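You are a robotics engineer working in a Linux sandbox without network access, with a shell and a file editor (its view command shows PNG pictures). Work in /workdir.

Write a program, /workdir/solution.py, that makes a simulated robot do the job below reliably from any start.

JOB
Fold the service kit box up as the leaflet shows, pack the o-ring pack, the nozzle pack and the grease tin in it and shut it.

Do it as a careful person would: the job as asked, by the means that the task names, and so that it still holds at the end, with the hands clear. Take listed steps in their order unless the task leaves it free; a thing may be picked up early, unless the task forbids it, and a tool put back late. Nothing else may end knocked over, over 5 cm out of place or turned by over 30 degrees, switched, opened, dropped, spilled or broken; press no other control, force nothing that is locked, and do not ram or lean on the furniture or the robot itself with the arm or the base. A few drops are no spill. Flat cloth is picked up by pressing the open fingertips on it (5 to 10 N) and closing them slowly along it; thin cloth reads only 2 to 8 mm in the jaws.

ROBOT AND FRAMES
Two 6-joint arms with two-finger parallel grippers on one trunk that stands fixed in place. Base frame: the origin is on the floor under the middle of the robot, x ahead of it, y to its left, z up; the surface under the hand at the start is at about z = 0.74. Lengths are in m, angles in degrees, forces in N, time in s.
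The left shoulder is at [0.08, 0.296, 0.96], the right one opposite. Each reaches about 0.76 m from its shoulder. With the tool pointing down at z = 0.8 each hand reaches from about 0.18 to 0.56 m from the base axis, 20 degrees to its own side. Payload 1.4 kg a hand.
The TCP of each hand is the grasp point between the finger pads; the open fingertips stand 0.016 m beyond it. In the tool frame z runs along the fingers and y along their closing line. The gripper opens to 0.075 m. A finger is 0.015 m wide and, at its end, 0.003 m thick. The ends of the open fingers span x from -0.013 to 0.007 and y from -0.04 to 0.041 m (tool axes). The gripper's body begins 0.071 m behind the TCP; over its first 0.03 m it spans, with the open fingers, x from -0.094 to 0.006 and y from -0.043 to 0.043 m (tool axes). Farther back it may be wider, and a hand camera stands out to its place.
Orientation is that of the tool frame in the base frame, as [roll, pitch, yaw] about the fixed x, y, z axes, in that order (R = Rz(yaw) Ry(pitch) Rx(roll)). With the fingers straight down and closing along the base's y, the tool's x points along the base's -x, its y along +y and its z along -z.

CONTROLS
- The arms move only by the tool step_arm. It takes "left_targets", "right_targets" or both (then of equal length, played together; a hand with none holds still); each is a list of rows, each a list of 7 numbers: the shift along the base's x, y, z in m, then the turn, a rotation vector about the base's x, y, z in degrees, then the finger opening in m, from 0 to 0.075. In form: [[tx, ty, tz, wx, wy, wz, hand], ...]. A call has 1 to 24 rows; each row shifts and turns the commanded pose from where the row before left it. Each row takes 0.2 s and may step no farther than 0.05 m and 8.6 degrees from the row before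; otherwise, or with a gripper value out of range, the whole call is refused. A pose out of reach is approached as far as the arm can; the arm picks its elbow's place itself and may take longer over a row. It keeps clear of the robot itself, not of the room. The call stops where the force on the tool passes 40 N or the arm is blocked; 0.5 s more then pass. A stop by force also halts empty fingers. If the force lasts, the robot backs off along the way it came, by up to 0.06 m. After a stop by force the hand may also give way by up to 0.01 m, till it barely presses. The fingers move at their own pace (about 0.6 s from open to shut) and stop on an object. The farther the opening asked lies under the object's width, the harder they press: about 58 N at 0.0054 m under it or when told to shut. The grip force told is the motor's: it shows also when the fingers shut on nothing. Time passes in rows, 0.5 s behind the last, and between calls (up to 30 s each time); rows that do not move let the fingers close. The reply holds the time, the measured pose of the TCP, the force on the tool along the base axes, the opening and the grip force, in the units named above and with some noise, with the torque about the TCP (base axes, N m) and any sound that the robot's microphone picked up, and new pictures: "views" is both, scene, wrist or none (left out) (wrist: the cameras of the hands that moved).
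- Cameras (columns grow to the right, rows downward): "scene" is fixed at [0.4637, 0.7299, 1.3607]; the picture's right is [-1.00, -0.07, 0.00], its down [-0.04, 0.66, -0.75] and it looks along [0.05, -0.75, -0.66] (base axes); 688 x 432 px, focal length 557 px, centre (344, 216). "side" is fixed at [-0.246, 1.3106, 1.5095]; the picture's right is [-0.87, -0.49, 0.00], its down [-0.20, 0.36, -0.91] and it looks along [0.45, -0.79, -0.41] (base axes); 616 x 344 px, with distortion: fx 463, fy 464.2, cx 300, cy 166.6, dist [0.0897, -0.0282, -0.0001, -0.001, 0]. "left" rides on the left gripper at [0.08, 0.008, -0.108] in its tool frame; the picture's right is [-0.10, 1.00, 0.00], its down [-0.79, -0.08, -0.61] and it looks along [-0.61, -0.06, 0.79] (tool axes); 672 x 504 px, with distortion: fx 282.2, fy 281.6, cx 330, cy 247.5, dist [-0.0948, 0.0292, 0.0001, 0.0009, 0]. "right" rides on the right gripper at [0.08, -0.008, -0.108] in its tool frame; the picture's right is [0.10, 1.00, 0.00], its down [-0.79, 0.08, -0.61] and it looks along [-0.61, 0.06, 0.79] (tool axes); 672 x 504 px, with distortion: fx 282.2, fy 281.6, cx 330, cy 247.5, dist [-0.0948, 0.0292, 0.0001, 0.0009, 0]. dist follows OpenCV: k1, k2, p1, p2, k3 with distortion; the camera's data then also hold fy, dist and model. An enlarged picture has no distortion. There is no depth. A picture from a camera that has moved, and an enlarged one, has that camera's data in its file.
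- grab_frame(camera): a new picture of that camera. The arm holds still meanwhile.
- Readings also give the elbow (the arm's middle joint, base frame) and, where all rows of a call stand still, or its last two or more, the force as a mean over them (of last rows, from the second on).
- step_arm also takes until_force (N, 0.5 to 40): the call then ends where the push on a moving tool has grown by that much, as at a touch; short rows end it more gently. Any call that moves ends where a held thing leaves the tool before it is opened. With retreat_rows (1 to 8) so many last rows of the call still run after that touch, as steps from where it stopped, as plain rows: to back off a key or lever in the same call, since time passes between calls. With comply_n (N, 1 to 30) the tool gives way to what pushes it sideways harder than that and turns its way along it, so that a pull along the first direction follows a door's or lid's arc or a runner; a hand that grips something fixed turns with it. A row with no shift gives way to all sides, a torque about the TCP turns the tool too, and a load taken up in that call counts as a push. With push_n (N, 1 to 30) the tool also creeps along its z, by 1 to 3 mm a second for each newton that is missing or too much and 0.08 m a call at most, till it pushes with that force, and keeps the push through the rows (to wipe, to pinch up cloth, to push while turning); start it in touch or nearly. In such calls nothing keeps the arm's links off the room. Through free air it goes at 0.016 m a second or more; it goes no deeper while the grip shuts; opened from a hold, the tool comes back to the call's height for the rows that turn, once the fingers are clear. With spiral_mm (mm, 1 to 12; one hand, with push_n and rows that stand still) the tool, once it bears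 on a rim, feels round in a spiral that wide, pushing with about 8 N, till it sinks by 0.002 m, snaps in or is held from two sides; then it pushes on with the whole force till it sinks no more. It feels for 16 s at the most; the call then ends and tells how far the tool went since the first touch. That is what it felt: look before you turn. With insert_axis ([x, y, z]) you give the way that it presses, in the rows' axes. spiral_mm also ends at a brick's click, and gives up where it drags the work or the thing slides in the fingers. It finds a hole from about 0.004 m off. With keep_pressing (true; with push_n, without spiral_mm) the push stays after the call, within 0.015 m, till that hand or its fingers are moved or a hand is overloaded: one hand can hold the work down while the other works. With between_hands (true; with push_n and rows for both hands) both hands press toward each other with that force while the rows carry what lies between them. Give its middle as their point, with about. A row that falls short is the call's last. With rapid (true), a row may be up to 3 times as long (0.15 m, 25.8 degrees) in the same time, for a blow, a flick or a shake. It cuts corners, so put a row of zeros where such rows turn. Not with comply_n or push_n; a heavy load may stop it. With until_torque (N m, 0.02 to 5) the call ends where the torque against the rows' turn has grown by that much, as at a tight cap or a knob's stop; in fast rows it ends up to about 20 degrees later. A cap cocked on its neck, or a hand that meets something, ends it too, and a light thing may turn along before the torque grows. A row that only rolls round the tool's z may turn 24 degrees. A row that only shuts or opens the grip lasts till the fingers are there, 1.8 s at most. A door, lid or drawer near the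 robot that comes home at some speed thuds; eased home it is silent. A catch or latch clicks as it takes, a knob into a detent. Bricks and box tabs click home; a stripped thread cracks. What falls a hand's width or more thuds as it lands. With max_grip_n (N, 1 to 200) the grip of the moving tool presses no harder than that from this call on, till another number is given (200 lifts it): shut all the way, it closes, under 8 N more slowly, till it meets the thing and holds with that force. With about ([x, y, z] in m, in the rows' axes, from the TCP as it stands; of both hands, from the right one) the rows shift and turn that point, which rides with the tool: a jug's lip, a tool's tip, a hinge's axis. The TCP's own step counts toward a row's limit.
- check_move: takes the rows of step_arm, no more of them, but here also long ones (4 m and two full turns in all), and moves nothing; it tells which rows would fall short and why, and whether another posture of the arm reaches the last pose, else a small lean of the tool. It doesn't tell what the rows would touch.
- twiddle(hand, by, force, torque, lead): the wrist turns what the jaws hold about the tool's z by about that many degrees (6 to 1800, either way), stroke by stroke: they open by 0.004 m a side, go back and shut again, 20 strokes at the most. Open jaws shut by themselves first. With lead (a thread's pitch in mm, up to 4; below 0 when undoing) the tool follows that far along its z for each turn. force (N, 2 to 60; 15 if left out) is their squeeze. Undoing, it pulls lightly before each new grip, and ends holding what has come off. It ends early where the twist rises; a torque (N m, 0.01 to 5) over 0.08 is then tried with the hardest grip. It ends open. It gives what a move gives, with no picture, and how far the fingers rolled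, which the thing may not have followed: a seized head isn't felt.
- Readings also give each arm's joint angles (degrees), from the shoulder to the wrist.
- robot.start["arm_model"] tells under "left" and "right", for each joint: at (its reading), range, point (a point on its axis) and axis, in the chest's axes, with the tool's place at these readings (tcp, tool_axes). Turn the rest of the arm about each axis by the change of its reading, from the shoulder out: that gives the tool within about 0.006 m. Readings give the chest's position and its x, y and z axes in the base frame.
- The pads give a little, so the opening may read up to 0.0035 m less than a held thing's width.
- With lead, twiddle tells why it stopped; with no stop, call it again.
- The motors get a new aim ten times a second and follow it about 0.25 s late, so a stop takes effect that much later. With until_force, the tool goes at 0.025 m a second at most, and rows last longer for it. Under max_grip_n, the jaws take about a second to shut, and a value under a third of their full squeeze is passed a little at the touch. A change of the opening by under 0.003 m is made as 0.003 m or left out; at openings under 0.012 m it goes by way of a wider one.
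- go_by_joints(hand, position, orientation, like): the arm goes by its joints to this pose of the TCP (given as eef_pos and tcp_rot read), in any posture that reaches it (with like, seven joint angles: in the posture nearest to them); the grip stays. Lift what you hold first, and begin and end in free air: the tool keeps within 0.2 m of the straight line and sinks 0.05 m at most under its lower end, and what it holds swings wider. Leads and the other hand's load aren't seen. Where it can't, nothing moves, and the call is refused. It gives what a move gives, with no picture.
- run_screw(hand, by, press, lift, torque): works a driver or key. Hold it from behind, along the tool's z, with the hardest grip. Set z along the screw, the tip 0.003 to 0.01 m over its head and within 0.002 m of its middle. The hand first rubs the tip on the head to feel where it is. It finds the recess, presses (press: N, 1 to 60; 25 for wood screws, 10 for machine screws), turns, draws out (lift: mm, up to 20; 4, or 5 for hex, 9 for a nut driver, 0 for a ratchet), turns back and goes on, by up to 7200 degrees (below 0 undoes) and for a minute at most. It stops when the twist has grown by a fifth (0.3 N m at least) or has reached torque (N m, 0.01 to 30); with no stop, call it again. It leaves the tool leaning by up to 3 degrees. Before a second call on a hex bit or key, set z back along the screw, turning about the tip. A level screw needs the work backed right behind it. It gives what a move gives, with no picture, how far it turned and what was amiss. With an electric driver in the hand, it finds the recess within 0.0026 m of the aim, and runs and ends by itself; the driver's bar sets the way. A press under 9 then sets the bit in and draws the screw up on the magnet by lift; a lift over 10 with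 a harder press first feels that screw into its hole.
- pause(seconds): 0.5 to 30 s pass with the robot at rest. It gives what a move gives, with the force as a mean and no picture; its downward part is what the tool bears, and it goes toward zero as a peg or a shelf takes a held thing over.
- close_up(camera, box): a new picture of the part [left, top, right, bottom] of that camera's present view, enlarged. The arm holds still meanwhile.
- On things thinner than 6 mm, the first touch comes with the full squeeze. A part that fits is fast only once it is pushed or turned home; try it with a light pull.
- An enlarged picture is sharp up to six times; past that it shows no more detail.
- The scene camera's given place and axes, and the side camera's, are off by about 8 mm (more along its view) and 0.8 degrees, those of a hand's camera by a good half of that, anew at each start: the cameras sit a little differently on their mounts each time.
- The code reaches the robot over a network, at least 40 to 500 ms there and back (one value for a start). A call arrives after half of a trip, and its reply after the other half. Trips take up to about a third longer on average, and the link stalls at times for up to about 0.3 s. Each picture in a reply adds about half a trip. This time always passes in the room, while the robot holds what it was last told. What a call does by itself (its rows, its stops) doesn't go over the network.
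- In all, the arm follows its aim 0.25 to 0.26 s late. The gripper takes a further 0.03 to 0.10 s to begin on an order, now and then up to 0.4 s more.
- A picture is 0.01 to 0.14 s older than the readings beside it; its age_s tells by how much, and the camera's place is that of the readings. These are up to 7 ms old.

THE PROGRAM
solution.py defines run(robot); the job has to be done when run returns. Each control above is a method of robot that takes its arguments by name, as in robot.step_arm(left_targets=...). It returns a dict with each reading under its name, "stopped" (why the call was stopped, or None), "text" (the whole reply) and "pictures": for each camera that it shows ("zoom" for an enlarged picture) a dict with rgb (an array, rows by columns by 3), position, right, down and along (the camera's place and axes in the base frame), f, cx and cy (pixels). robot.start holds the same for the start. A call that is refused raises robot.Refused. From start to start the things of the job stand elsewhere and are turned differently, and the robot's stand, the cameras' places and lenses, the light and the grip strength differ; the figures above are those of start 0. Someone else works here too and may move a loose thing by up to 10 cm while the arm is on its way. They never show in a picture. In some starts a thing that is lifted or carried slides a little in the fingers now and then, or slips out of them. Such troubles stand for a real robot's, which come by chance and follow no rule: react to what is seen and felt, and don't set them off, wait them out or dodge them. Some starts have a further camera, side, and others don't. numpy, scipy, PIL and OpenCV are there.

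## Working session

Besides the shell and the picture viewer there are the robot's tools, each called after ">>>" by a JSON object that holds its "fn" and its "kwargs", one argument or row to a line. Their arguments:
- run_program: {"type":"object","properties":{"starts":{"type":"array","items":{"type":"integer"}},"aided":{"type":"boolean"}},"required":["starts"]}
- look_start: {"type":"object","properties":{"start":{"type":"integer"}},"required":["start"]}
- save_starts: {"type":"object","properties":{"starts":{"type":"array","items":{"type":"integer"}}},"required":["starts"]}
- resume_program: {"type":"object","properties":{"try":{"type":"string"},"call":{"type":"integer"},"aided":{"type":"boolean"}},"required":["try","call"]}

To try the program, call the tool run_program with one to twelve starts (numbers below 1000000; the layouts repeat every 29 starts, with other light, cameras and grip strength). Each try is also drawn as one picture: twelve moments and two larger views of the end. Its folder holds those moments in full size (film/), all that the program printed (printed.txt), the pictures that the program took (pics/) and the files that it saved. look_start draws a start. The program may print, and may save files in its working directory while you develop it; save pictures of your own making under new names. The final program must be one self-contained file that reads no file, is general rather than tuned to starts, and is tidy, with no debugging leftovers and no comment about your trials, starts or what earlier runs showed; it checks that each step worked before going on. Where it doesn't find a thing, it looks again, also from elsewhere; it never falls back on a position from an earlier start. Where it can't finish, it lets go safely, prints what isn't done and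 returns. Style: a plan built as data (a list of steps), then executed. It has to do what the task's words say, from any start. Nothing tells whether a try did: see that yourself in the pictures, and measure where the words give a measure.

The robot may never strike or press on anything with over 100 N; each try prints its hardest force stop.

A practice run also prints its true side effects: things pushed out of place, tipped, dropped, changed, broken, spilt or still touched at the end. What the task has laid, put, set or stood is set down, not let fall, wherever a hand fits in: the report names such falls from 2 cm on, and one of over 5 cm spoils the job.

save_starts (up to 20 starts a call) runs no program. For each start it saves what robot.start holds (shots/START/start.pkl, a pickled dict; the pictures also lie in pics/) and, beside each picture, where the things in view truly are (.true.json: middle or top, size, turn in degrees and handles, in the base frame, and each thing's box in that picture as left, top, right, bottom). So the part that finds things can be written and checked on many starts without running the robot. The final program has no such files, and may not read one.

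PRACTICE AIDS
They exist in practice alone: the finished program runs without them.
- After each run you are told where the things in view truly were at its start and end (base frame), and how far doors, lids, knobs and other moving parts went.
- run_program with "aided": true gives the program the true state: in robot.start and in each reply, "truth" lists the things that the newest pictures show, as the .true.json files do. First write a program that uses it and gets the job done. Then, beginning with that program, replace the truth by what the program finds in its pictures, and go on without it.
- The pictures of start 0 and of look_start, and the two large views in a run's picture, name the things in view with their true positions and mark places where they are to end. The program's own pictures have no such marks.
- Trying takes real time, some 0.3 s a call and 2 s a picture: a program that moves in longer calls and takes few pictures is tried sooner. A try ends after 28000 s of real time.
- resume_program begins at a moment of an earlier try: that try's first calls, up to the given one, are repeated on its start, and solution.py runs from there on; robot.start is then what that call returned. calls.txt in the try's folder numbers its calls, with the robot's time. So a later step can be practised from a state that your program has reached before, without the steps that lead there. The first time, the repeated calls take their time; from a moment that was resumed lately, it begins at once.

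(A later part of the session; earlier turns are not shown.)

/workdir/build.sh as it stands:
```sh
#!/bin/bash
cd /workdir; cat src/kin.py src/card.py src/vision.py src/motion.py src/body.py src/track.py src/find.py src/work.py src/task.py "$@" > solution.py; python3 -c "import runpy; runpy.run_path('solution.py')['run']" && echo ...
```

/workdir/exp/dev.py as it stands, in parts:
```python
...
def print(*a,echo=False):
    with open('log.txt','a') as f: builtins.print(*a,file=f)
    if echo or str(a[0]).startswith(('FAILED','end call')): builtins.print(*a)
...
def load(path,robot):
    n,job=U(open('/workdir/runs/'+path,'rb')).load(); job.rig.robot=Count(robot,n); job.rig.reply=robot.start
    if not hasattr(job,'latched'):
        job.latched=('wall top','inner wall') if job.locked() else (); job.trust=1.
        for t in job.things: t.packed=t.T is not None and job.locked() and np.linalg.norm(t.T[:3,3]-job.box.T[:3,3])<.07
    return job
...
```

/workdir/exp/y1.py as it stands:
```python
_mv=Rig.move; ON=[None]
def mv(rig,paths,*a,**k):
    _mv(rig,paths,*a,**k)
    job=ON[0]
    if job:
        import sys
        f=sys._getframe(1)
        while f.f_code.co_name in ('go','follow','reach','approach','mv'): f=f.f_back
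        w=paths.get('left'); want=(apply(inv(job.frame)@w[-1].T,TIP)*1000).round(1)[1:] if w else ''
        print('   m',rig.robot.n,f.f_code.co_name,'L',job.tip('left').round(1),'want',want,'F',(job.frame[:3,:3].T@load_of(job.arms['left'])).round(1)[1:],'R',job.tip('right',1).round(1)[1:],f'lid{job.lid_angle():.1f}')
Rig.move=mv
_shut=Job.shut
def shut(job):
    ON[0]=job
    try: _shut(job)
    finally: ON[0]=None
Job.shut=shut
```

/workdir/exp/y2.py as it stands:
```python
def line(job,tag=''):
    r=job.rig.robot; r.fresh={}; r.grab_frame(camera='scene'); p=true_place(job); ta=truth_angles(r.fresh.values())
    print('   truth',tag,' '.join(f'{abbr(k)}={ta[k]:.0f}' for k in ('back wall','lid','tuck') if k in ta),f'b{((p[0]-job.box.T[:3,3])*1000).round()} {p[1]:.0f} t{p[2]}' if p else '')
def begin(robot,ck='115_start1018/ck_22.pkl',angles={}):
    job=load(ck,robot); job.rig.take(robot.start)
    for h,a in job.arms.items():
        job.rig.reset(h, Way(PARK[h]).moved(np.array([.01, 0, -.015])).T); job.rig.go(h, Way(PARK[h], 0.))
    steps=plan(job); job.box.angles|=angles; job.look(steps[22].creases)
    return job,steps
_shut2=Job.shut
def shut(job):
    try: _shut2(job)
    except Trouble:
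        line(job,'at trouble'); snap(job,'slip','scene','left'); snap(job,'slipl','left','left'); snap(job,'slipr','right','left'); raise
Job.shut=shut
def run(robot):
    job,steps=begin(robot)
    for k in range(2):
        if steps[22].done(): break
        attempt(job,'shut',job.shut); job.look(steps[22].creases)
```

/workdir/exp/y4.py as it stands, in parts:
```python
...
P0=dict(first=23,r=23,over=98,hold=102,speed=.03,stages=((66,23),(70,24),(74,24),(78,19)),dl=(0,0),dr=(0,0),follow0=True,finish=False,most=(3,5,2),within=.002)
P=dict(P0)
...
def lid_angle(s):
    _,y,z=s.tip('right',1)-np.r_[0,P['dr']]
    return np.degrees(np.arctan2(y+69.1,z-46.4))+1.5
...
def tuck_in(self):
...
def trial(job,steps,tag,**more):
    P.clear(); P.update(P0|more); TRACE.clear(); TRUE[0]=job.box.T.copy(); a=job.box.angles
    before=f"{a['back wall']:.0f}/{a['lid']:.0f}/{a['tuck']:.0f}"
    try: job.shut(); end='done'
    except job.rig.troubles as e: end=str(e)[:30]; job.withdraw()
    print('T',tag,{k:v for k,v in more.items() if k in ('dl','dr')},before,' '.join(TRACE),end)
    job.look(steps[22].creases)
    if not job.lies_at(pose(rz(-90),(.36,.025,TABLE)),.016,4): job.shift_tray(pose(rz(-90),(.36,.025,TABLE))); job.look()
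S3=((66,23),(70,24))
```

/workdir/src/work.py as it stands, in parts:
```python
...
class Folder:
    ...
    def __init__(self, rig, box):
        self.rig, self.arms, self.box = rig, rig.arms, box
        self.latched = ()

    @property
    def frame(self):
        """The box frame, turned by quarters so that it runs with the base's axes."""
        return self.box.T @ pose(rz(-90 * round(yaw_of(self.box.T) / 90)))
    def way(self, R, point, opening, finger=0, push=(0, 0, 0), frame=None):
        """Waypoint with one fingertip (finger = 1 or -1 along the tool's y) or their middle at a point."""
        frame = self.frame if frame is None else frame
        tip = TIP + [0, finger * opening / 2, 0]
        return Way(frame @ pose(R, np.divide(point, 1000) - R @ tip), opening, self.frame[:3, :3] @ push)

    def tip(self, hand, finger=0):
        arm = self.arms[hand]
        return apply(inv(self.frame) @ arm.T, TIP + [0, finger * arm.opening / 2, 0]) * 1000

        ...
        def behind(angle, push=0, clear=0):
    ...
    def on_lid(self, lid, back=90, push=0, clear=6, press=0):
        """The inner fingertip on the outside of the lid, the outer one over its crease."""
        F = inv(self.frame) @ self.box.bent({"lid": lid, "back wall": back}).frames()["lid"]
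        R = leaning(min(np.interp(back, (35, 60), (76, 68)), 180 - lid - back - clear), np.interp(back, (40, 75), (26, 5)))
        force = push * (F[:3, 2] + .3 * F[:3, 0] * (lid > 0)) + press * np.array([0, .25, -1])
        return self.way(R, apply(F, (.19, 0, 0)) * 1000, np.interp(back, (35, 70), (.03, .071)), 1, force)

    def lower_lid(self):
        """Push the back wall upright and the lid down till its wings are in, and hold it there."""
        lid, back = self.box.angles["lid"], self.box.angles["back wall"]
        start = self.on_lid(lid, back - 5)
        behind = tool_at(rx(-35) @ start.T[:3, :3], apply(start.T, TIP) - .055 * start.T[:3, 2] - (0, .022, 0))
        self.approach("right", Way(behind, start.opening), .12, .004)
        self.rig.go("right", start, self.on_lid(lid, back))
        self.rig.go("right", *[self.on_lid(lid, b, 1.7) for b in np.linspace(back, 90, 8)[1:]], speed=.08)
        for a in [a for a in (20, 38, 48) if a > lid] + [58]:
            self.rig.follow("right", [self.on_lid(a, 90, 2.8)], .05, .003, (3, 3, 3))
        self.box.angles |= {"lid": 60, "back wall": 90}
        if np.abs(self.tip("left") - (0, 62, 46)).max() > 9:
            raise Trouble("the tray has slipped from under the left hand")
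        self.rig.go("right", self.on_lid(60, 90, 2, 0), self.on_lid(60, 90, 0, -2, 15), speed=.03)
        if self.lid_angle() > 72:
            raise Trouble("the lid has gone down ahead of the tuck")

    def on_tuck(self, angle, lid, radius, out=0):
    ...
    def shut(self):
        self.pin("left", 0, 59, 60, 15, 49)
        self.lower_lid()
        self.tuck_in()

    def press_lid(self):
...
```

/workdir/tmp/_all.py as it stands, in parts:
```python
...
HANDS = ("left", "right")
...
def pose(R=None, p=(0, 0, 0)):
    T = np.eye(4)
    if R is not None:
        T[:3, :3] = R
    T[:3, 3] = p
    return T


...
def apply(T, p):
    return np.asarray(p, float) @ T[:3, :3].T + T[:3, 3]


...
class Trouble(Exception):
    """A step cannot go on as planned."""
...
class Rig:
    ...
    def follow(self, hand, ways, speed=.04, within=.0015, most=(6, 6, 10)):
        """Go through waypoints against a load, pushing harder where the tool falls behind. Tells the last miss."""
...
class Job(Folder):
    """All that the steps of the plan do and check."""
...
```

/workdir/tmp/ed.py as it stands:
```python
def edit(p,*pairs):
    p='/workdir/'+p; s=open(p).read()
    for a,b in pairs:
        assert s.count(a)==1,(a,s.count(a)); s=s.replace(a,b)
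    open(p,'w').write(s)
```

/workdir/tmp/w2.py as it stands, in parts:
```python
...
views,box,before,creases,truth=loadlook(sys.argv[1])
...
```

```bash
cd /workdir && cp -r src tmp/src_v2 && cd tmp && python3 - <<'E'
from ed import edit
import os; os.chdir('/workdir')
edit('src/work.py',
('''        self.latched = ()

    @property
    def frame''','''        self.latched = ()
        self.setback = 0

    @property
    def frame'''),
('''        return self.way(R, apply(F, (.19, 0, 0)) * 1000, np.interp(back, (35, 70), (.03, .071)), 1, force)
''','''        point = apply(F, (.19 - self.setback / 1000, 0, 0)) * 1000
        return self.way(R, point, np.interp(back, (35, 70), (.03, .071)), 1, force)
'''),
('''        """Push the back wall upright and the lid down till its wings are in, and hold it there."""
        lid, back = self.box.angles["lid"], self.box.angles["back wall"]
''','''        """Push the back wall upright and the lid down till its wings are in.

        A lid whose crease is already bent lets the wall lean back, so the hand keeps farther behind.
        """
        lid, back = self.box.angles["lid"], self.box.angles["back wall"]
        self.setback = np.interp(lid, (10, 40), (0, 12))
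'''),
('''        self.rig.go("right", self.on_lid(60, 90, 2, 0), self.on_lid(60, 90, 0, -2, 15), speed=.03)
        if self.lid_angle() > 72:
            raise Trouble("the lid has gone down ahead of the tuck")
''','''
    def bear_on_back(self):
        """Hold the tray down and its back wall upright with the outer fingertip on that wall's top.

        In front of the crease the fingertip would lever the lid shut, and behind the wall it sinks.
        So it feels its way forward till it bears.
        """
        def bears(*ways):
            self.rig.go("right", *ways, speed=.03)
            return self.tip("right", -1)[2] > 41

        for _ in range(10):
            if bears(self.on_lid(60, 90, 2, 0), self.on_lid(60, 90, 0, -2, 5)) and bears(self.on_lid(60, 90, 0, -2, 15)):
                self.setback = min(self.setback, max(-66 - self.tip("right", -1)[1], 0))
                return
            self.setback -= 1.5
            self.rig.follow("right", [self.on_lid(58, 90, 2.8)], .05, .002, (3, 3, 3))
        raise Trouble("the fingertip finds no hold on the back wall")
'''),
('''        self.lower_lid()
        self.tuck_in()''','''        self.lower_lid()
        self.bear_on_back()
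        self.tuck_in()'''))
E
cd /workdir && cat > exp/y6.py <<'E'
Job.on_tuck=_on_tuck; Job.on_lid=_on_lid; Job.lid_angle=_lid_angle
BASE={}
def offsets(job,on):
    for h,k in zip(HANDS,('dl','dr')):
        a=job.arms[h]; BASE.setdefault(h,a.base.copy()); a.base=pose(None,-np.r_[0,P[k]]/1000*on)@BASE[h]
_state=state
def state(job):
    offsets(job,0); s=_state(job); offsets(job,1); return s
def outer(job):
    _,y,z=job.tip('right',-1)+np.r_[0,P['dr']]; return f'{y:.0f},{z:.0f}'
_bear=Job.bear_on_back
def bear(job):
    go=job.rig.go; log=[]
    def g(h,*w,**k):
        go(h,*w,**k)
        if k.get('speed')==.03: log.append(outer(job))
    job.rig.go=g
    try: _bear(job)
    finally: del job.rig.go; TRACE.append('{'+' '.join(log)+f' s{job.setback:.1f}'+'}')
Job.bear_on_back=bear
def shut(job):
    offsets(job,1)
    try: _shut(job)
    finally: offsets(job,0)
Job.shut=shut
S5=P0['stages']
E
cat > exp/z.py <<'E'
def run(robot):
    job,steps=begin(robot)
    trial(job,steps,'first',dl=(-3,0),dr=(-5,0))
    trial(job,steps,'re')
    trial(job,steps,'re',dl=(3.5,0),dr=(3.5,0))
    trial(job,steps,'re',dl=(0,2),dr=(-3,-2))
    trial(job,steps,'re',dl=(2,-2),dr=(2,2.5),finish=True)
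E
./build.sh exp/dev.py exp/y1.py exp/y2.py exp/y4.py exp/y6.py exp/z.py
```

```text
built
```

>>> {"fn": "resume_program", "kwargs": {
  "try": "114_start1018",
  "call": 723,
  "aided": true
}}

```text
start 1018: the program ran to its end; ended at 1939 s after 326 calls; force stops 0; side effects: none; picture: runs/124_start1018/film.png
truly, at the start (base frame, m): service kit box middle [0.327, -0.046, 0.741], turned -109.0 degrees; o-ring pack middle [0.439, 0.233, 0.749], turned -180.0 degrees; service kit box inside top [0.329, -0.047, 0.743], turned -109.0 degrees; nozzle pack middle [0.336, -0.227, 0.749], turned -179.0 degrees; grease tin middle [0.62, -0.26, 0.749], turned -155.0 degrees; service kit box left side middle [0.363, 0.057, 0.741], turned to 0.0 degrees (shut 90.0, open 0.0); service kit box left front ear middle [0.274, 0.088, 0.741], turned to -0.0 degrees (shut 90.0, open 0.0); service kit box right back ear middle [0.378, -0.179, 0.741], turned to 0.0 degrees (shut 90.0, open 0.0); service kit box right side middle [0.292, -0.149, 0.741], turned to 0.0 degrees (shut 90.0, open 0.0); service kit box front wall middle [0.241, -0.016, 0.741], turned to -0.0 degrees (shut 90.0, open 0.0); service kit box left back ear middle [0.449, 0.027, 0.741], turned to 0.0 degrees (shut 90.0, open 0.0); service kit box wall top middle [0.216, -0.008, 0.741], turned to -0.0 degrees (shut 90.0, open 0.0); service kit box inner wall middle [0.192, 0.001, 0.741], turned to -0.0 degrees (shut 90.0, open 0.0); service kit box right lid wing middle [0.466, -0.199, 0.741], turned to 0.0 degrees (shut 90.0, open 0.0); service kit box back wall middle [0.414, -0.076, 0.741], turned to -0.0 degrees (shut 90.0, open 0.0); service kit box right front ear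 middle [0.203, -0.118, 0.741], turned to -0.0 degrees (shut 90.0, open 0.0)
truly, at the end (base frame, m): service kit box middle [0.359, 0.04, 0.741], turned -178.0 degrees; o-ring pack middle [0.388, 0.061, 0.752], turned -178.0 degrees; service kit box inside top [0.359, 0.039, 0.743], turned -178.0 degrees; nozzle pack middle [0.384, 0.01, 0.752], turned -177.0 degrees; grease tin middle [0.311, 0.009, 0.752], turned -154.0 degrees; service kit box wall top middle [0.357, 0.106, 0.787], turned to 87.0 degrees (shut 90.0, open 0.0); service kit box lid flap middle [0.357, 0.098, 0.78], turned to 89.9 degrees (shut 90.0, open 0.0); service kit box front wall middle [0.357, 0.11, 0.764], turned to 89.3 degrees (shut 90.0, open 0.0); service kit box inner wall middle [0.357, 0.103, 0.765], turned to 92.1 degrees (shut 90.0, open 0.0); service kit box right lid wing middle [0.276, 0.035, 0.776], turned to 87.6 degrees (shut 90.0, open 0.0); adjusting knob middle [0.455, -0.57, 0.853], turned -90.0 degrees; service kit box right side middle [0.272, 0.038, 0.764], turned to 89.7 degrees (shut 90.0, open 0.0); service kit box lid middle [0.359, 0.033, 0.792], turned to 88.1 degrees (shut 90.0, open 0.0); folded work t-shirt middle [0.429, 0.553, 0.769], turned -89.0 degrees; service kit box right back ear middle [0.3, -0.027, 0.764], turned to 89.3 degrees (shut 90.0, open 0.0); service kit box back wall middle [0.361, -0.03, 0.764], turned to 86.7 degrees (shut 90.0, open 0.0)
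truly, parts that move: service kit box left side turns from 90 (shut) to 0 (open) degrees: 0 at the start, 0 to 89.8 on the way, 89.7 at the end; service kit box left front ear turns from 90 (shut) to 0 (open) degrees: -0 at the start, -0 to -0 on the way, -0 at the end; service kit box right back ear turns from 90 (shut) to 0 (open) degrees: 0 at the start, 0 to 90.7 on the way, 89.3 at the end; service kit box right side turns from 90 (shut) to 0 (open) degrees: 0 at the start, 0 to 89.8 on the way, 89.7 at the end; service kit box front wall turns from 90 (shut) to 0 (open) degrees: -0 at the start, -0 to 90.5 on the way, 89.3 at the end; service kit box left back ear turns from 90 (shut) to 0 (open) degrees: 0 at the start, 0 to 91 on the way, 89.4 at the end; service kit box wall top turns from 90 (shut) to 0 (open) degrees: -0 at the start, -0 to 87.5 on the way, 87 at the end; service kit box inner wall turns from 90 (shut) to 0 (open) degrees: -0 at the start, -0 to 97.8 on the way, 92.1 at the end
```

```bash
cd /workdir; cut -c1-400 runs/124_start1018/log.txt | grep -v "^  look"
```

```text
T first {'dl': (-3, 0), 'dr': (-5, 0)} 32/0/59 {-70,47 -71,44 s0.0} (63)90/59/62r26 90/60/110r33 90/60/104r29 [66]90/66/111r23 [70]90/70/111r24 [74]86/80/104r21 [78]90/93/87r-12 stop
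T re {} 88/95/63 {-83,28 -82,27 -83,27 -80,30 -79,31 -70,47 -71,45 s4.5} (60)89/93/86r-60 89/93/86r-46 89/93/86r-45 [66]90/92/87r-37 [70]90/92/87r-26 [74]90/92/87r-18 [78]90/92/87r-13 stop
T re {'dl': (3.5, 0), 'dr': (3.5, 0)} 87/96/63 {-82,27 -69,47 -70,45 s7.0} (58)90/92/86r-65 90/92/86r-51 90/92/86r-51 [66]90/92/86r-35 [70]90/92/86r-27 slipped
T re {'dl': (0, 2), 'dr': (-3, -2)} 87/97/67 {-86,25 -86,26 -85,29 -83,28 -83,28 -71,46 -71,45 s2.0} (60)90/92/87r-62 90/92/87r-47 90/92/87r-50 [66]90/92/87r-41 [70]90/92/87r-29 [74]90/92/87r-20 [78]90/92/87r-13 stop
T re {'dl': (2, -2), 'dr': (2, 2.5)} 87/97/67 {-84,29 -82,31 -79,30 -78,32 -71,47 -72,45 s6.0} (61)87/95/83r-53 87/95/83r-41 87/95/83r-43 [66]90/92/87r-33 slipped
```

```bash
cd /workdir && cat > exp/z.py <<'E'
def run(robot):
    job,steps=begin(robot)
    trial(job,steps,'first',dl=(3.5,0),dr=(3.5,0),stages=S3)
    trial(job,steps,'re',stages=S3)
    trial(job,steps,'re',dl=(3.5,0),dr=(3.5,0),stages=S3)
    trial(job,steps,'re',dl=(0,2),dr=(-3,-2),stages=S3)
    trial(job,steps,'re',dl=(2,-2),dr=(2,2.5),finish=True)
E
./build.sh exp/dev.py exp/y1.py exp/y2.py exp/y4.py exp/y6.py exp/z.py
```

```text
built
```

>>> {"fn": "resume_program", "kwargs": {
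  "try": "114_start1018",
  "call": 723,
  "aided": true
}}

```text
start 1018: the program ran to its end; ended at 1839 s after 281 calls; force stops 0; side effects: none; picture: runs/125_start1018/film.png
truly, at the start (base frame, m): service kit box middle [0.327, -0.046, 0.741], turned -109.0 degrees; o-ring pack middle [0.439, 0.233, 0.749], turned -180.0 degrees; service kit box inside top [0.329, -0.047, 0.743], turned -109.0 degrees; nozzle pack middle [0.336, -0.227, 0.749], turned -179.0 degrees; grease tin middle [0.62, -0.26, 0.749], turned -155.0 degrees; service kit box left side middle [0.363, 0.057, 0.741], turned to 0.0 degrees (shut 90.0, open 0.0); service kit box left front ear middle [0.274, 0.088, 0.741], turned to -0.0 degrees (shut 90.0, open 0.0); service kit box right back ear middle [0.378, -0.179, 0.741], turned to 0.0 degrees (shut 90.0, open 0.0); service kit box right side middle [0.292, -0.149, 0.741], turned to 0.0 degrees (shut 90.0, open 0.0); service kit box front wall middle [0.241, -0.016, 0.741], turned to -0.0 degrees (shut 90.0, open 0.0); service kit box left back ear middle [0.449, 0.027, 0.741], turned to 0.0 degrees (shut 90.0, open 0.0); service kit box wall top middle [0.216, -0.008, 0.741], turned to -0.0 degrees (shut 90.0, open 0.0); service kit box inner wall middle [0.192, 0.001, 0.741], turned to -0.0 degrees (shut 90.0, open 0.0); service kit box right lid wing middle [0.466, -0.199, 0.741], turned to 0.0 degrees (shut 90.0, open 0.0); service kit box back wall middle [0.414, -0.076, 0.741], turned to -0.0 degrees (shut 90.0, open 0.0); service kit box right front ear middle [0.203, -0.118, 0.741], turned to -0.0 degrees (shut 90.0, open 0.0)
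truly, at the end (base frame, m): service kit box middle [0.354, 0.027, 0.741], turned -179.0 degrees; o-ring pack middle [0.385, 0.052, 0.752], turned -179.0 degrees; service kit box inside top [0.354, 0.026, 0.743], turned -179.0 degrees; nozzle pack middle [0.38, -0.001, 0.752], turned -179.0 degrees; grease tin middle [0.306, 0.022, 0.752], turned -153.0 degrees; service kit box wall top middle [0.353, 0.093, 0.787], turned to 82.7 degrees (shut 90.0, open 0.0); service kit box front wall middle [0.353, 0.097, 0.764], turned to 89.4 degrees (shut 90.0, open 0.0); service kit box inner wall middle [0.353, 0.09, 0.765], turned to 96.4 degrees (shut 90.0, open 0.0); service kit box lid flap middle [0.353, 0.086, 0.762], turned to 88.0 degrees (shut 90.0, open 0.0); service kit box right back ear middle [0.294, -0.038, 0.764], turned to 93.4 degrees (shut 90.0, open 0.0); service kit box right side middle [0.267, 0.026, 0.764], turned to 89.6 degrees (shut 90.0, open 0.0); service kit box back wall middle [0.355, -0.042, 0.764], turned to 90.6 degrees (shut 90.0, open 0.0); service kit box right lid wing middle [0.271, 0.023, 0.766], turned to 87.6 degrees (shut 90.0, open 0.0); service kit box lid middle [0.354, 0.023, 0.783], turned to 92.3 degrees (shut 90.0, open 0.0); service kit box left back ear middle [0.416, -0.036, 0.764], turned to 93.4 degrees (shut 90.0, open 0.0); service kit box left lid wing middle [0.437, 0.026, 0.766], turned to 87.6 degrees (shut 90.0, open 0.0)
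truly, parts that move: service kit box left side turns from 90 (shut) to 0 (open) degrees: 0 at the start, 0 to 88.9 on the way, 88.8 at the end; service kit box left front ear turns from 90 (shut) to 0 (open) degrees: -0 at the start, -0 to -0 on the way, -0 at the end; service kit box right back ear turns from 90 (shut) to 0 (open) degrees: 0 at the start, 0 to 93.5 on the way, 93.4 at the end; service kit box right side turns from 90 (shut) to 0 (open) degrees: 0 at the start, 0 to 89.6 on the way, 89.6 at the end; service kit box front wall turns from 90 (shut) to 0 (open) degrees: -0 at the start, -0 to 90.6 on the way, 89.4 at the end; service kit box left back ear turns from 90 (shut) to 0 (open) degrees: 0 at the start, 0 to 93.5 on the way, 93.4 at the end; service kit box wall top turns from 90 (shut) to 0 (open) degrees: -0 at the start, -0 to 83.3 on the way, 82.7 at the end; service kit box inner wall turns from 90 (shut) to 0 (open) degrees: -0 at the start, -0 to 97.8 on the way, 96.4 at the end
```

```bash
cd /workdir; cut -c1-400 runs/125_start1018/log.txt | grep -v "^  look"
```

```text
T first {'dl': (3.5, 0), 'dr': (3.5, 0)} 32/1/59 {-61,51 -62,49 s0.0} (59)91/75/59r-12 91/80/59r-22 91/81/59r-24 [66]91/81/58r-12 [70]91/82/57r-5 stop
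T re {} 57/41/56 {-78,33 -77,34 -70,46 -70,45 s3.6} (60)90/58/57r27 90/58/102r30 90/58/103r30 [66]84/73/96r20 [70]85/76/99r22 stop
T re {'dl': (3.5, 0), 'dr': (3.5, 0)} 49/51/61 {-76,33 -67,48 -68,47 s5.7} (57)91/59/61r20 91/59/94r21 91/59/95r20 [66]90/65/99r25 [70]89/69/99r26 stop
T re {'dl': (0, 2), 'dr': (-3, -2)} 50/50/48 {-82,32 -79,32 -79,32 -79,33 -72,46 -70,45 s1.4} (59)90/57/61r21 90/57/108r29 90/58/99r25 [66]84/72/94r17 [70]85/76/98r19 stop
T re {'dl': (2, -2), 'dr': (2, 2.5)} 51/48/50 {-73,46 -71,45 s7.0} (60)90/58/62r28 90/58/105r33 90/58/102r31 [66]84/73/96r22 [70]85/76/95r26 [74]86/79/96r24 [78]86/82/97r20 87/89/90r5 91/92/88r-36 done
```

```bash
cd /workdir && cat > exp/y7.py <<'E'
SHUTS=[0]
_shut=Job.shut; _bear=Job.bear_on_back; OFF=[0]
def bear(job):
    go=job.rig.go; log=[]
    def g(h,*w,**k):
        go(h,*w,**k)
        if k.get('speed')==.03: _,y,z=job.tip('right',-1); log.append(f'{y+OFF[0]:.0f},{z:.0f}')
    job.rig.go=g
    try: _bear(job)
    finally: del job.rig.go; print('  bear',' '.join(log),f's{job.setback:.1f}')
Job.bear_on_back=bear
def shut(job):
    a=job.arms['right']; base=a.base.copy(); SHUTS[0]+=1
    OFF[0]=0 if SHUTS[0]>1 else -6 if int(abs(job.rig.robot.start['left_eef_pos'][0])*1e4)%4==0 else 5.5
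    print('  shut',SHUTS[0],'off',OFF[0])
    a.base=pose(None,(0,-OFF[0]/1000,0))@base
    try: _shut(job)
    finally: a.base=base
Job.shut=shut
E
./build.sh exp/dev.py exp/y7.py
```

```text
built
```

>>> {"fn": "run_program", "kwargs": {
  "starts": [2000,2002,2004,2006,2008,2010,2011,2012,2013,2014,2017,2021],
  "aided": true
}}

```text
start 2000: the program ran to its end; ended at 1742 s after 891 calls; force stops 0; side effects: none; picture: runs/126_start2000/film.png
truly, at the start (base frame, m): service kit box middle [0.472, 0.046, 0.741], turned -104.0 degrees; o-ring pack middle [0.459, 0.23, 0.749], turned -92.0 degrees; service kit box inside top [0.474, 0.046, 0.743], turned -104.0 degrees; nozzle pack middle [0.52, -0.284, 0.749], turned 130.0 degrees; grease tin middle [0.333, -0.115, 0.749], turned -13.0 degrees; service kit box inner wall middle [0.333, 0.08, 0.741], turned to 0.0 degrees (shut 90.0, open 0.0); service kit box wall top middle [0.358, 0.074, 0.741], turned to -0.0 degrees (shut 90.0, open 0.0); service kit box left front ear middle [0.406, 0.175, 0.741], turned to -0.0 degrees (shut 90.0, open 0.0); service kit box front wall middle [0.383, 0.068, 0.741], turned to -0.0 degrees (shut 90.0, open 0.0); service kit box right front ear middle [0.355, -0.037, 0.741], turned to -0.0 degrees (shut 90.0, open 0.0); service kit box right side middle [0.446, -0.06, 0.741], turned to 0.0 degrees (shut 90.0, open 0.0); service kit box left side middle [0.498, 0.153, 0.741], turned to 0.0 degrees (shut 90.0, open 0.0); service kit box right back ear middle [0.535, -0.081, 0.741], turned to 0.0 degrees (shut 90.0, open 0.0); service kit box right lid wing middle [0.625, -0.092, 0.741], turned to 0.0 degrees (shut 90.0, open 0.0); service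 kit box left back ear middle [0.586, 0.131, 0.741], turned to 0.0 degrees (shut 90.0, open 0.0); service kit box back wall middle [0.561, 0.025, 0.741], turned to -0.0 degrees (shut 90.0, open 0.0)
truly, at the end (base frame, m): service kit box middle [0.372, 0.033, 0.741], turned -179.0 degrees; o-ring pack middle [0.402, 0.057, 0.752], turned -180.0 degrees; service kit box inside top [0.372, 0.031, 0.743], turned -179.0 degrees; nozzle pack middle [0.391, 0.004, 0.752], turned -180.0 degrees; grease tin middle [0.324, 0.032, 0.752], turned -11.0 degrees; service kit box wall top middle [0.371, 0.099, 0.787], turned to 87.9 degrees (shut 90.0, open 0.0); service kit box right front ear middle [0.313, 0.098, 0.764], turned to 89.6 degrees (shut 90.0, open 0.0); service kit box front wall middle [0.371, 0.102, 0.764], turned to 89.3 degrees (shut 90.0, open 0.0); service kit box inner wall middle [0.371, 0.095, 0.765], turned to 91.2 degrees (shut 90.0, open 0.0); service kit box lid flap middle [0.371, 0.092, 0.762], turned to 86.6 degrees (shut 90.0, open 0.0); service kit box left front ear middle [0.429, 0.1, 0.764], turned to 89.6 degrees (shut 90.0, open 0.0); service kit box right side middle [0.285, 0.032, 0.764], turned to 89.5 degrees (shut 90.0, open 0.0); service kit box right lid wing middle [0.289, 0.029, 0.766], turned to 87.6 degrees (shut 90.0, open 0.0); service kit box lid middle [0.372, 0.028, 0.783], turned to 93.5 degrees (shut 90.0, open 0.0); service kit box right back ear middle [0.311, -0.033, 0.764], turned to 89.7 degrees (shut 90.0, open 0.0); service kit box back wall middle [0.372, -0.036, 0.764], turned to 89.5 degrees (shut 90.0, open 0.0)
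truly, parts that move: service kit box inner wall turns from 90 (shut) to 0 (open) degrees: 0 at the start, -0.7 to 108.5 on the way, 91.2 at the end; service kit box wall top turns from 90 (shut) to 0 (open) degrees: -0 at the start, -1.1 to 109.7 on the way, 87.9 at the end; service kit box left front ear turns from 90 (shut) to 0 (open) degrees: -0 at the start, -7.1 to 161.5 on the way, 89.6 at the end; service kit box front wall turns from 90 (shut) to 0 (open) degrees: -0 at the start, -0.1 to 90.6 on the way, 89.3 at the end; service kit box right front ear turns from 90 (shut) to 0 (open) degrees: -0 at the start, -6.7 to 154.6 on the way, 89.6 at the end; service kit box right side turns from 90 (shut) to 0 (open) degrees: 0 at the start, -0.1 to 139.3 on the way, 89.5 at the end; service kit box left side turns from 90 (shut) to 0 (open) degrees: 0 at the start, -0.1 to 139.6 on the way, 89.5 at the end; service kit box right back ear turns from 90 (shut) to 0 (open) degrees: 0 at the start, -6.8 to 153 on the way, 89.7 at the end
end call 888 real1961

start 2002: the program ran to its end; ended at 1709 s after 896 calls; force stops 0; side effects: none; picture: runs/126_start2002/film.png
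truly, at the start (base frame, m): service kit box middle [0.411, -0.067, 0.741], turned -83.0 degrees; o-ring pack middle [0.479, 0.162, 0.749], turned -33.0 degrees; service kit box inside top [0.413, -0.067, 0.743], turned -83.0 degrees; nozzle pack middle [0.646, -0.277, 0.749], turned -135.0 degrees; grease tin middle [0.345, -0.276, 0.749], turned -153.0 degrees; service kit box right front ear middle [0.331, -0.187, 0.741], turned to -0.0 degrees (shut 90.0, open 0.0); service kit box right side middle [0.425, -0.176, 0.741], turned to 0.0 degrees (shut 90.0, open 0.0); service kit box front wall middle [0.32, -0.079, 0.741], turned to -0.0 degrees (shut 90.0, open 0.0); service kit box wall top middle [0.294, -0.082, 0.741], turned to -0.0 degrees (shut 90.0, open 0.0); service kit box inner wall middle [0.269, -0.085, 0.741], turned to 0.0 degrees (shut 90.0, open 0.0); service kit box left front ear middle [0.304, 0.029, 0.741], turned to -0.0 degrees (shut 90.0, open 0.0); service kit box left side middle [0.397, 0.041, 0.741], turned to 0.0 degrees (shut 90.0, open 0.0); service kit box right back ear middle [0.515, -0.164, 0.741], turned to 0.0 degrees (shut 90.0, open 0.0); service kit box back wall middle [0.502, -0.056, 0.741], turned to -0.0 degrees (shut 90.0, open 0.0); service kit box left back ear middle [0.488, 0.052, 0.741], turned to 0.0 degrees (shut 90.0, open 0.0); service kit box right lid wing middle [0.603, -0.142, 0.741], turned to 0.0 degrees (shut 90.0, open 0.0)
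truly, at the end (base frame, m): service kit box middle [0.357, 0.022, 0.741], turned 179.0 degrees; o-ring pack middle [0.397, 0.045, 0.752], turned -2.0 degrees; service kit box inside top [0.357, 0.02, 0.743], turned 179.0 degrees; nozzle pack middle [0.381, -0.012, 0.752], turned 179.0 degrees; grease tin middle [0.307, 0.02, 0.752], turned -152.0 degrees; service kit box wall top middle [0.358, 0.088, 0.787], turned to 87.0 degrees (shut 90.0, open 0.0); service kit box right front ear middle [0.3, 0.089, 0.764], turned to 89.6 degrees (shut 90.0, open 0.0); service kit box front wall middle [0.358, 0.091, 0.764], turned to 89.3 degrees (shut 90.0, open 0.0); service kit box inner wall middle [0.358, 0.084, 0.765], turned to 92.1 degrees (shut 90.0, open 0.0); service kit box lid flap middle [0.358, 0.081, 0.762], turned to 87.2 degrees (shut 90.0, open 0.0); service kit box left front ear middle [0.416, 0.087, 0.764], turned to 89.6 degrees (shut 90.0, open 0.0); service kit box right side middle [0.27, 0.024, 0.764], turned to 89.5 degrees (shut 90.0, open 0.0); service kit box right lid wing middle [0.274, 0.021, 0.766], turned to 87.7 degrees (shut 90.0, open 0.0); service kit box lid middle [0.357, 0.017, 0.783], turned to 92.9 degrees (shut 90.0, open 0.0); service kit box right back ear middle [0.294, -0.043, 0.764], turned to 89.6 degrees (shut 90.0, open 0.0); service kit box back wall middle [0.355, -0.047, 0.764], turned to 90.0 degrees (shut 90.0, open 0.0)
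truly, parts that move: service kit box right front ear turns from 90 (shut) to 0 (open) degrees: -0 at the start, -7.3 to 156.2 on the way, 89.6 at the end; service kit box right side turns from 90 (shut) to 0 (open) degrees: 0 at the start, -0.1 to 139.7 on the way, 89.5 at the end; service kit box front wall turns from 90 (shut) to 0 (open) degrees: -0 at the start, -0 to 90.6 on the way, 89.3 at the end; service kit box wall top turns from 90 (shut) to 0 (open) degrees: -0 at the start, -0 to 110.4 on the way, 87 at the end; service kit box inner wall turns from 90 (shut) to 0 (open) degrees: 0 at the start, 0 to 109.5 on the way, 92.1 at the end; service kit box left front ear turns from 90 (shut) to 0 (open) degrees: -0 at the start, -7.9 to 153.7 on the way, 89.6 at the end; service kit box left side turns from 90 (shut) to 0 (open) degrees: 0 at the start, -0.1 to 140 on the way, 89 at the end; service kit box right back ear turns from 90 (shut) to 0 (open) degrees: 0 at the start, -7.6 to 150.7 on the way, 89.6 at the end
end call 895 real1667

start 2004: the program ran to its end; ended at 1841 s after 895 calls; force stops 0; side effects: none; picture: runs/126_start2004/film.png
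truly, at the start (base frame, m): service kit box middle [0.327, -0.046, 0.741], turned -109.0 degrees; o-ring pack middle [0.439, 0.233, 0.749], turned -180.0 degrees; service kit box inside top [0.329, -0.047, 0.743], turned -109.0 degrees; nozzle pack middle [0.336, -0.227, 0.749], turned -179.0 degrees; grease tin middle [0.62, -0.26, 0.749], turned -155.0 degrees; service kit box left front ear middle [0.274, 0.088, 0.741], turned to -0.0 degrees (shut 90.0, open 0.0); service kit box front wall middle [0.241, -0.016, 0.741], turned to -0.0 degrees (shut 90.0, open 0.0); service kit box wall top middle [0.216, -0.008, 0.741], turned to -0.0 degrees (shut 90.0, open 0.0); service kit box inner wall middle [0.192, 0.001, 0.741], turned to -0.0 degrees (shut 90.0, open 0.0); service kit box left side middle [0.363, 0.057, 0.741], turned to 0.0 degrees (shut 90.0, open 0.0); service kit box right back ear middle [0.378, -0.179, 0.741], turned to 0.0 degrees (shut 90.0, open 0.0); service kit box right side middle [0.292, -0.149, 0.741], turned to 0.0 degrees (shut 90.0, open 0.0); service kit box right lid wing middle [0.466, -0.199, 0.741], turned to 0.0 degrees (shut 90.0, open 0.0); service kit box right front ear middle [0.203, -0.118, 0.741], turned to -0.0 degrees (shut 90.0, open 0.0); service kit box left back ear middle [0.449, 0.027, 0.741], turned to 0.0 degrees (shut 90.0, open 0.0); service kit box back wall middle [0.414, -0.076, 0.741], turned to -0.0 degrees (shut 90.0, open 0.0)
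truly, at the end (base frame, m): service kit box middle [0.347, 0.037, 0.741], turned -180.0 degrees; o-ring pack middle [0.38, 0.062, 0.752], turned 180.0 degrees; service kit box inside top [0.347, 0.036, 0.743], turned -180.0 degrees; nozzle pack middle [0.37, 0.008, 0.752], turned -180.0 degrees; grease tin middle [0.296, 0.034, 0.752], turned -153.0 degrees; service kit box wall top middle [0.346, 0.103, 0.786], turned to 91.8 degrees (shut 90.0, open 0.0); service kit box right front ear middle [0.288, 0.103, 0.764], turned to 89.6 degrees (shut 90.0, open 0.0); service kit box front wall middle [0.346, 0.107, 0.764], turned to 89.4 degrees (shut 90.0, open 0.0); service kit box inner wall middle [0.346, 0.099, 0.764], turned to 87.3 degrees (shut 90.0, open 0.0); service kit box lid flap middle [0.346, 0.096, 0.762], turned to 87.2 degrees (shut 90.0, open 0.0); service kit box left front ear middle [0.405, 0.104, 0.764], turned to 89.6 degrees (shut 90.0, open 0.0); service kit box right side middle [0.26, 0.037, 0.764], turned to 89.5 degrees (shut 90.0, open 0.0); service kit box right lid wing middle [0.264, 0.034, 0.766], turned to 87.6 degrees (shut 90.0, open 0.0); service kit box lid middle [0.347, 0.032, 0.783], turned to 93.0 degrees (shut 90.0, open 0.0); service kit box right back ear middle [0.286, -0.029, 0.764], turned to 89.6 degrees (shut 90.0, open 0.0); service kit box back wall middle [0.347, -0.032, 0.764], turned to 90.0 degrees (shut 90.0, open 0.0)
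truly, parts that move: service kit box left front ear turns from 90 (shut) to 0 (open) degrees: -0 at the start, -7.1 to 158.6 on the way, 89.6 at the end; service kit box front wall turns from 90 (shut) to 0 (open) degrees: -0 at the start, -0.1 to 90.7 on the way, 89.4 at the end; service kit box wall top turns from 90 (shut) to 0 (open) degrees: -0 at the start, -0.2 to 110.6 on the way, 91.8 at the end; service kit box inner wall turns from 90 (shut) to 0 (open) degrees: -0 at the start, -0 to 108.5 on the way, 87.3 at the end; service kit box left side turns from 90 (shut) to 0 (open) degrees: 0 at the start, -0.1 to 139.6 on the way, 89.5 at the end; service kit box right back ear turns from 90 (shut) to 0 (open) degrees: 0 at the start, -7 to 152.2 on the way, 89.6 at the end; service kit box right side turns from 90 (shut) to 0 (open) degrees: 0 at the start, -0.1 to 139.4 on the way, 89.5 at the end; service kit box right lid wing turns from 90 (shut) to 0 (open) degrees: 0 at the start, 0 to 147.5 on the way, 87.6 at the end
end call 892 real1639

start 2006: the program ran to its end; ended at 1719 s after 834 calls; force stops 0; side effects: none; picture: runs/126_start2006/film.png
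truly, at the start (base frame, m): service kit box middle [0.376, 0.037, 0.741], turned -87.0 degrees; o-ring pack middle [0.291, 0.257, 0.749], turned -145.0 degrees; service kit box inside top [0.378, 0.037, 0.743], turned -87.0 degrees; nozzle pack middle [0.448, -0.231, 0.749], turned 163.0 degrees; grease tin middle [0.349, -0.176, 0.749], turned 129.0 degrees; service kit box right front ear middle [0.289, -0.078, 0.741], turned to -0.0 degrees (shut 90.0, open 0.0); service kit box left front ear middle [0.275, 0.14, 0.741], turned to -0.0 degrees (shut 90.0, open 0.0); service kit box right side middle [0.383, -0.072, 0.741], turned to 0.0 degrees (shut 90.0, open 0.0); service kit box left side middle [0.37, 0.146, 0.741], turned to 0.0 degrees (shut 90.0, open 0.0); service kit box front wall middle [0.284, 0.031, 0.741], turned to -0.0 degrees (shut 90.0, open 0.0); service kit box wall top middle [0.259, 0.03, 0.741], turned to -0.0 degrees (shut 90.0, open 0.0); service kit box inner wall middle [0.233, 0.028, 0.741], turned to 0.0 degrees (shut 90.0, open 0.0); service kit box left back ear middle [0.461, 0.151, 0.741], turned to 0.0 degrees (shut 90.0, open 0.0); service kit box right back ear middle [0.474, -0.066, 0.741], turned to 0.0 degrees (shut 90.0, open 0.0); service kit box back wall middle [0.468, 0.042, 0.741], turned to -0.0 degrees (shut 90.0, open 0.0); service kit box left lid wing middle [0.551, 0.146, 0.741], turned to 0.0 degrees (shut 90.0, open 0.0)
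truly, at the end (base frame, m): service kit box middle [0.362, 0.036, 0.741], turned -180.0 degrees; o-ring pack middle [0.39, 0.062, 0.752], turned -180.0 degrees; service kit box inside top [0.362, 0.035, 0.743], turned -180.0 degrees; nozzle pack middle [0.388, 0.006, 0.752], turned -179.0 degrees; grease tin middle [0.315, 0.032, 0.752], turned 129.0 degrees; service kit box wall top middle [0.361, 0.102, 0.787], turned to 86.8 degrees (shut 90.0, open 0.0); service kit box right front ear middle [0.303, 0.102, 0.764], turned to 89.6 degrees (shut 90.0, open 0.0); service kit box front wall middle [0.361, 0.106, 0.764], turned to 89.4 degrees (shut 90.0, open 0.0); service kit box inner wall middle [0.361, 0.099, 0.765], turned to 92.2 degrees (shut 90.0, open 0.0); service kit box lid flap middle [0.361, 0.095, 0.762], turned to 85.6 degrees (shut 90.0, open 0.0); service kit box left front ear middle [0.419, 0.103, 0.764], turned to 89.6 degrees (shut 90.0, open 0.0); service kit box right side middle [0.275, 0.036, 0.764], turned to 89.5 degrees (shut 90.0, open 0.0); service kit box right lid wing middle [0.279, 0.032, 0.766], turned to 87.7 degrees (shut 90.0, open 0.0); service kit box lid middle [0.362, 0.03, 0.783], turned to 94.3 degrees (shut 90.0, open 0.0); service kit box right back ear middle [0.301, -0.03, 0.764], turned to 89.5 degrees (shut 90.0, open 0.0); service kit box back wall middle [0.362, -0.033, 0.764], turned to 88.7 degrees (shut 90.0, open 0.0)
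truly, parts that move: service kit box right front ear turns from 90 (shut) to 0 (open) degrees: -0 at the start, -6.9 to 156 on the way, 89.6 at the end; service kit box left front ear turns from 90 (shut) to 0 (open) degrees: -0 at the start, -6.7 to 157.5 on the way, 89.6 at the end; service kit box right side turns from 90 (shut) to 0 (open) degrees: 0 at the start, -0.1 to 139.5 on the way, 89.5 at the end; service kit box left side turns from 90 (shut) to 0 (open) degrees: 0 at the start, 0 to 139.4 on the way, 89 at the end; service kit box front wall turns from 90 (shut) to 0 (open) degrees: -0 at the start, -0.1 to 90.7 on the way, 89.4 at the end; service kit box wall top turns from 90 (shut) to 0 (open) degrees: -0 at the start, -0.2 to 109 on the way, 86.8 at the end; service kit box inner wall turns from 90 (shut) to 0 (open) degrees: 0 at the start, 0 to 110.8 on the way, 92.2 at the end; service kit box left back ear turns from 90 (shut) to 0 (open) degrees: 0 at the start, -6.9 to 151.2 on the way, 89.5 at the end
end call 832 real1585

start 2008: the program ran to its end; ended at 1521 s after 815 calls; force stops 0; side effects: none; picture: runs/126_start2008/film.png
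truly, at the start (base frame, m): service kit box middle [0.386, 0.095, 0.741], turned -74.0 degrees; o-ring pack middle [0.287, 0.27, 0.749], turned -124.0 degrees; service kit box inside top [0.388, 0.095, 0.743], turned -74.0 degrees; nozzle pack middle [0.427, -0.148, 0.749], turned -170.0 degrees; grease tin middle [0.398, -0.226, 0.749], turned 71.0 degrees; adjusting knob middle [0.455, -0.52, 0.853], turned -90.0 degrees; service kit box front wall middle [0.298, 0.07, 0.741], turned to -0.0 degrees (shut 90.0, open 0.0); service kit box left front ear middle [0.266, 0.174, 0.741], turned to -0.0 degrees (shut 90.0, open 0.0); service kit box wall top middle [0.273, 0.063, 0.741], turned to -0.0 degrees (shut 90.0, open 0.0); service kit box left side middle [0.357, 0.2, 0.741], turned to 0.0 degrees (shut 90.0, open 0.0); service kit box inner wall middle [0.249, 0.056, 0.741], turned to 0.0 degrees (shut 90.0, open 0.0); service kit box right front ear middle [0.325, -0.036, 0.741], turned to -0.0 degrees (shut 90.0, open 0.0); service kit box left back ear middle [0.444, 0.224, 0.741], turned to 0.0 degrees (shut 90.0, open 0.0); service kit box back wall middle [0.475, 0.12, 0.741], turned to -0.0 degrees (shut 90.0, open 0.0); service kit box right side middle [0.416, -0.01, 0.741], turned to 0.0 degrees (shut 90.0, open 0.0); service kit box right back ear middle [0.504, 0.015, 0.741], turned to 0.0 degrees (shut 90.0, open 0.0)
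truly, at the end (base frame, m): service kit box middle [0.358, 0.033, 0.741], turned -179.0 degrees; o-ring pack middle [0.386, 0.059, 0.752], turned -179.0 degrees; service kit box inside top [0.358, 0.032, 0.743], turned -179.0 degrees; nozzle pack middle [0.384, 0.004, 0.752], turned -179.0 degrees; grease tin middle [0.308, 0.03, 0.752], turned 73.0 degrees; service kit box wall top middle [0.357, 0.099, 0.787], turned to 89.6 degrees (shut 90.0, open 0.0); service kit box right front ear middle [0.299, 0.098, 0.764], turned to 89.6 degrees (shut 90.0, open 0.0); service kit box front wall middle [0.357, 0.103, 0.764], turned to 89.3 degrees (shut 90.0, open 0.0); service kit box inner wall middle [0.357, 0.095, 0.764], turned to 89.5 degrees (shut 90.0, open 0.0); service kit box lid flap middle [0.357, 0.092, 0.762], turned to 87.2 degrees (shut 90.0, open 0.0); service kit box left front ear middle [0.415, 0.1, 0.764], turned to 89.6 degrees (shut 90.0, open 0.0); service kit box right back ear middle [0.297, -0.033, 0.764], turned to 89.6 degrees (shut 90.0, open 0.0); service kit box right side middle [0.271, 0.032, 0.764], turned to 89.5 degrees (shut 90.0, open 0.0); service kit box right lid wing middle [0.275, 0.029, 0.766], turned to 87.6 degrees (shut 90.0, open 0.0); service kit box lid middle [0.358, 0.028, 0.783], turned to 93.0 degrees (shut 90.0, open 0.0); service kit box back wall middle [0.359, -0.036, 0.764], turned to 90.0 degrees (shut 90.0, open 0.0)
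truly, parts that move: service kit box front wall turns from 90 (shut) to 0 (open) degrees: -0 at the start, -0.4 to 90.6 on the way, 89.3 at the end; service kit box left front ear turns from 90 (shut) to 0 (open) degrees: -0 at the start, -6.7 to 154.5 on the way, 89.6 at the end; service kit box wall top turns from 90 (shut) to 0 (open) degrees: -0 at the start, -0.1 to 110.1 on the way, 89.6 at the end; service kit box left side turns from 90 (shut) to 0 (open) degrees: 0 at the start, 0 to 139.4 on the way, 89.1 at the end; service kit box inner wall turns from 90 (shut) to 0 (open) degrees: 0 at the start, 0 to 109.1 on the way, 89.5 at the end; service kit box right front ear turns from 90 (shut) to 0 (open) degrees: -0 at the start, -6.7 to 156.4 on the way, 89.6 at the end; service kit box left back ear turns from 90 (shut) to 0 (open) degrees: 0 at the start, -6.9 to 149.6 on the way, 89.6 at the end; service kit box back wall turns from 90 (shut) to 0 (open) degrees: -0 at the start, -0.8 to 90.6 on the way, 90 at the end
end call 812 real1460

start 2010: the program ran to its end; ended at 1676 s after 850 calls; force stops 0; side effects: none; picture: runs/126_start2010/film.png
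truly, at the start (base frame, m): service kit box middle [0.454, 0.074, 0.741], turned -61.0 degrees; o-ring pack middle [0.39, 0.275, 0.749], turned 121.0 degrees; service kit box inside top [0.455, 0.075, 0.743], turned -61.0 degrees; nozzle pack middle [0.442, -0.241, 0.749], turned -100.0 degrees; grease tin middle [0.608, -0.086, 0.749], turned -153.0 degrees; service kit box left side middle [0.401, 0.17, 0.741], turned to 0.0 degrees (shut 90.0, open 0.0); service kit box left front ear middle [0.319, 0.124, 0.741], turned to -0.0 degrees (shut 90.0, open 0.0); service kit box left back ear middle [0.481, 0.213, 0.741], turned to 0.0 degrees (shut 90.0, open 0.0); service kit box front wall middle [0.374, 0.03, 0.741], turned to -0.0 degrees (shut 90.0, open 0.0); service kit box wall top middle [0.351, 0.017, 0.741], turned to -0.0 degrees (shut 90.0, open 0.0); adjusting knob middle [0.505, -0.52, 0.853], turned -90.0 degrees; service kit box inner wall middle [0.329, 0.005, 0.741], turned to 0.0 degrees (shut 90.0, open 0.0); service kit box back wall middle [0.534, 0.118, 0.741], turned to -0.0 degrees (shut 90.0, open 0.0); service kit box left lid wing middle [0.565, 0.248, 0.741], turned to 0.0 degrees (shut 90.0, open 0.0); service kit box right side middle [0.507, -0.022, 0.741], turned to 0.0 degrees (shut 90.0, open 0.0); service kit box lid middle [0.61, 0.16, 0.741], turned to 0.0 degrees (shut 90.0, open 0.0)
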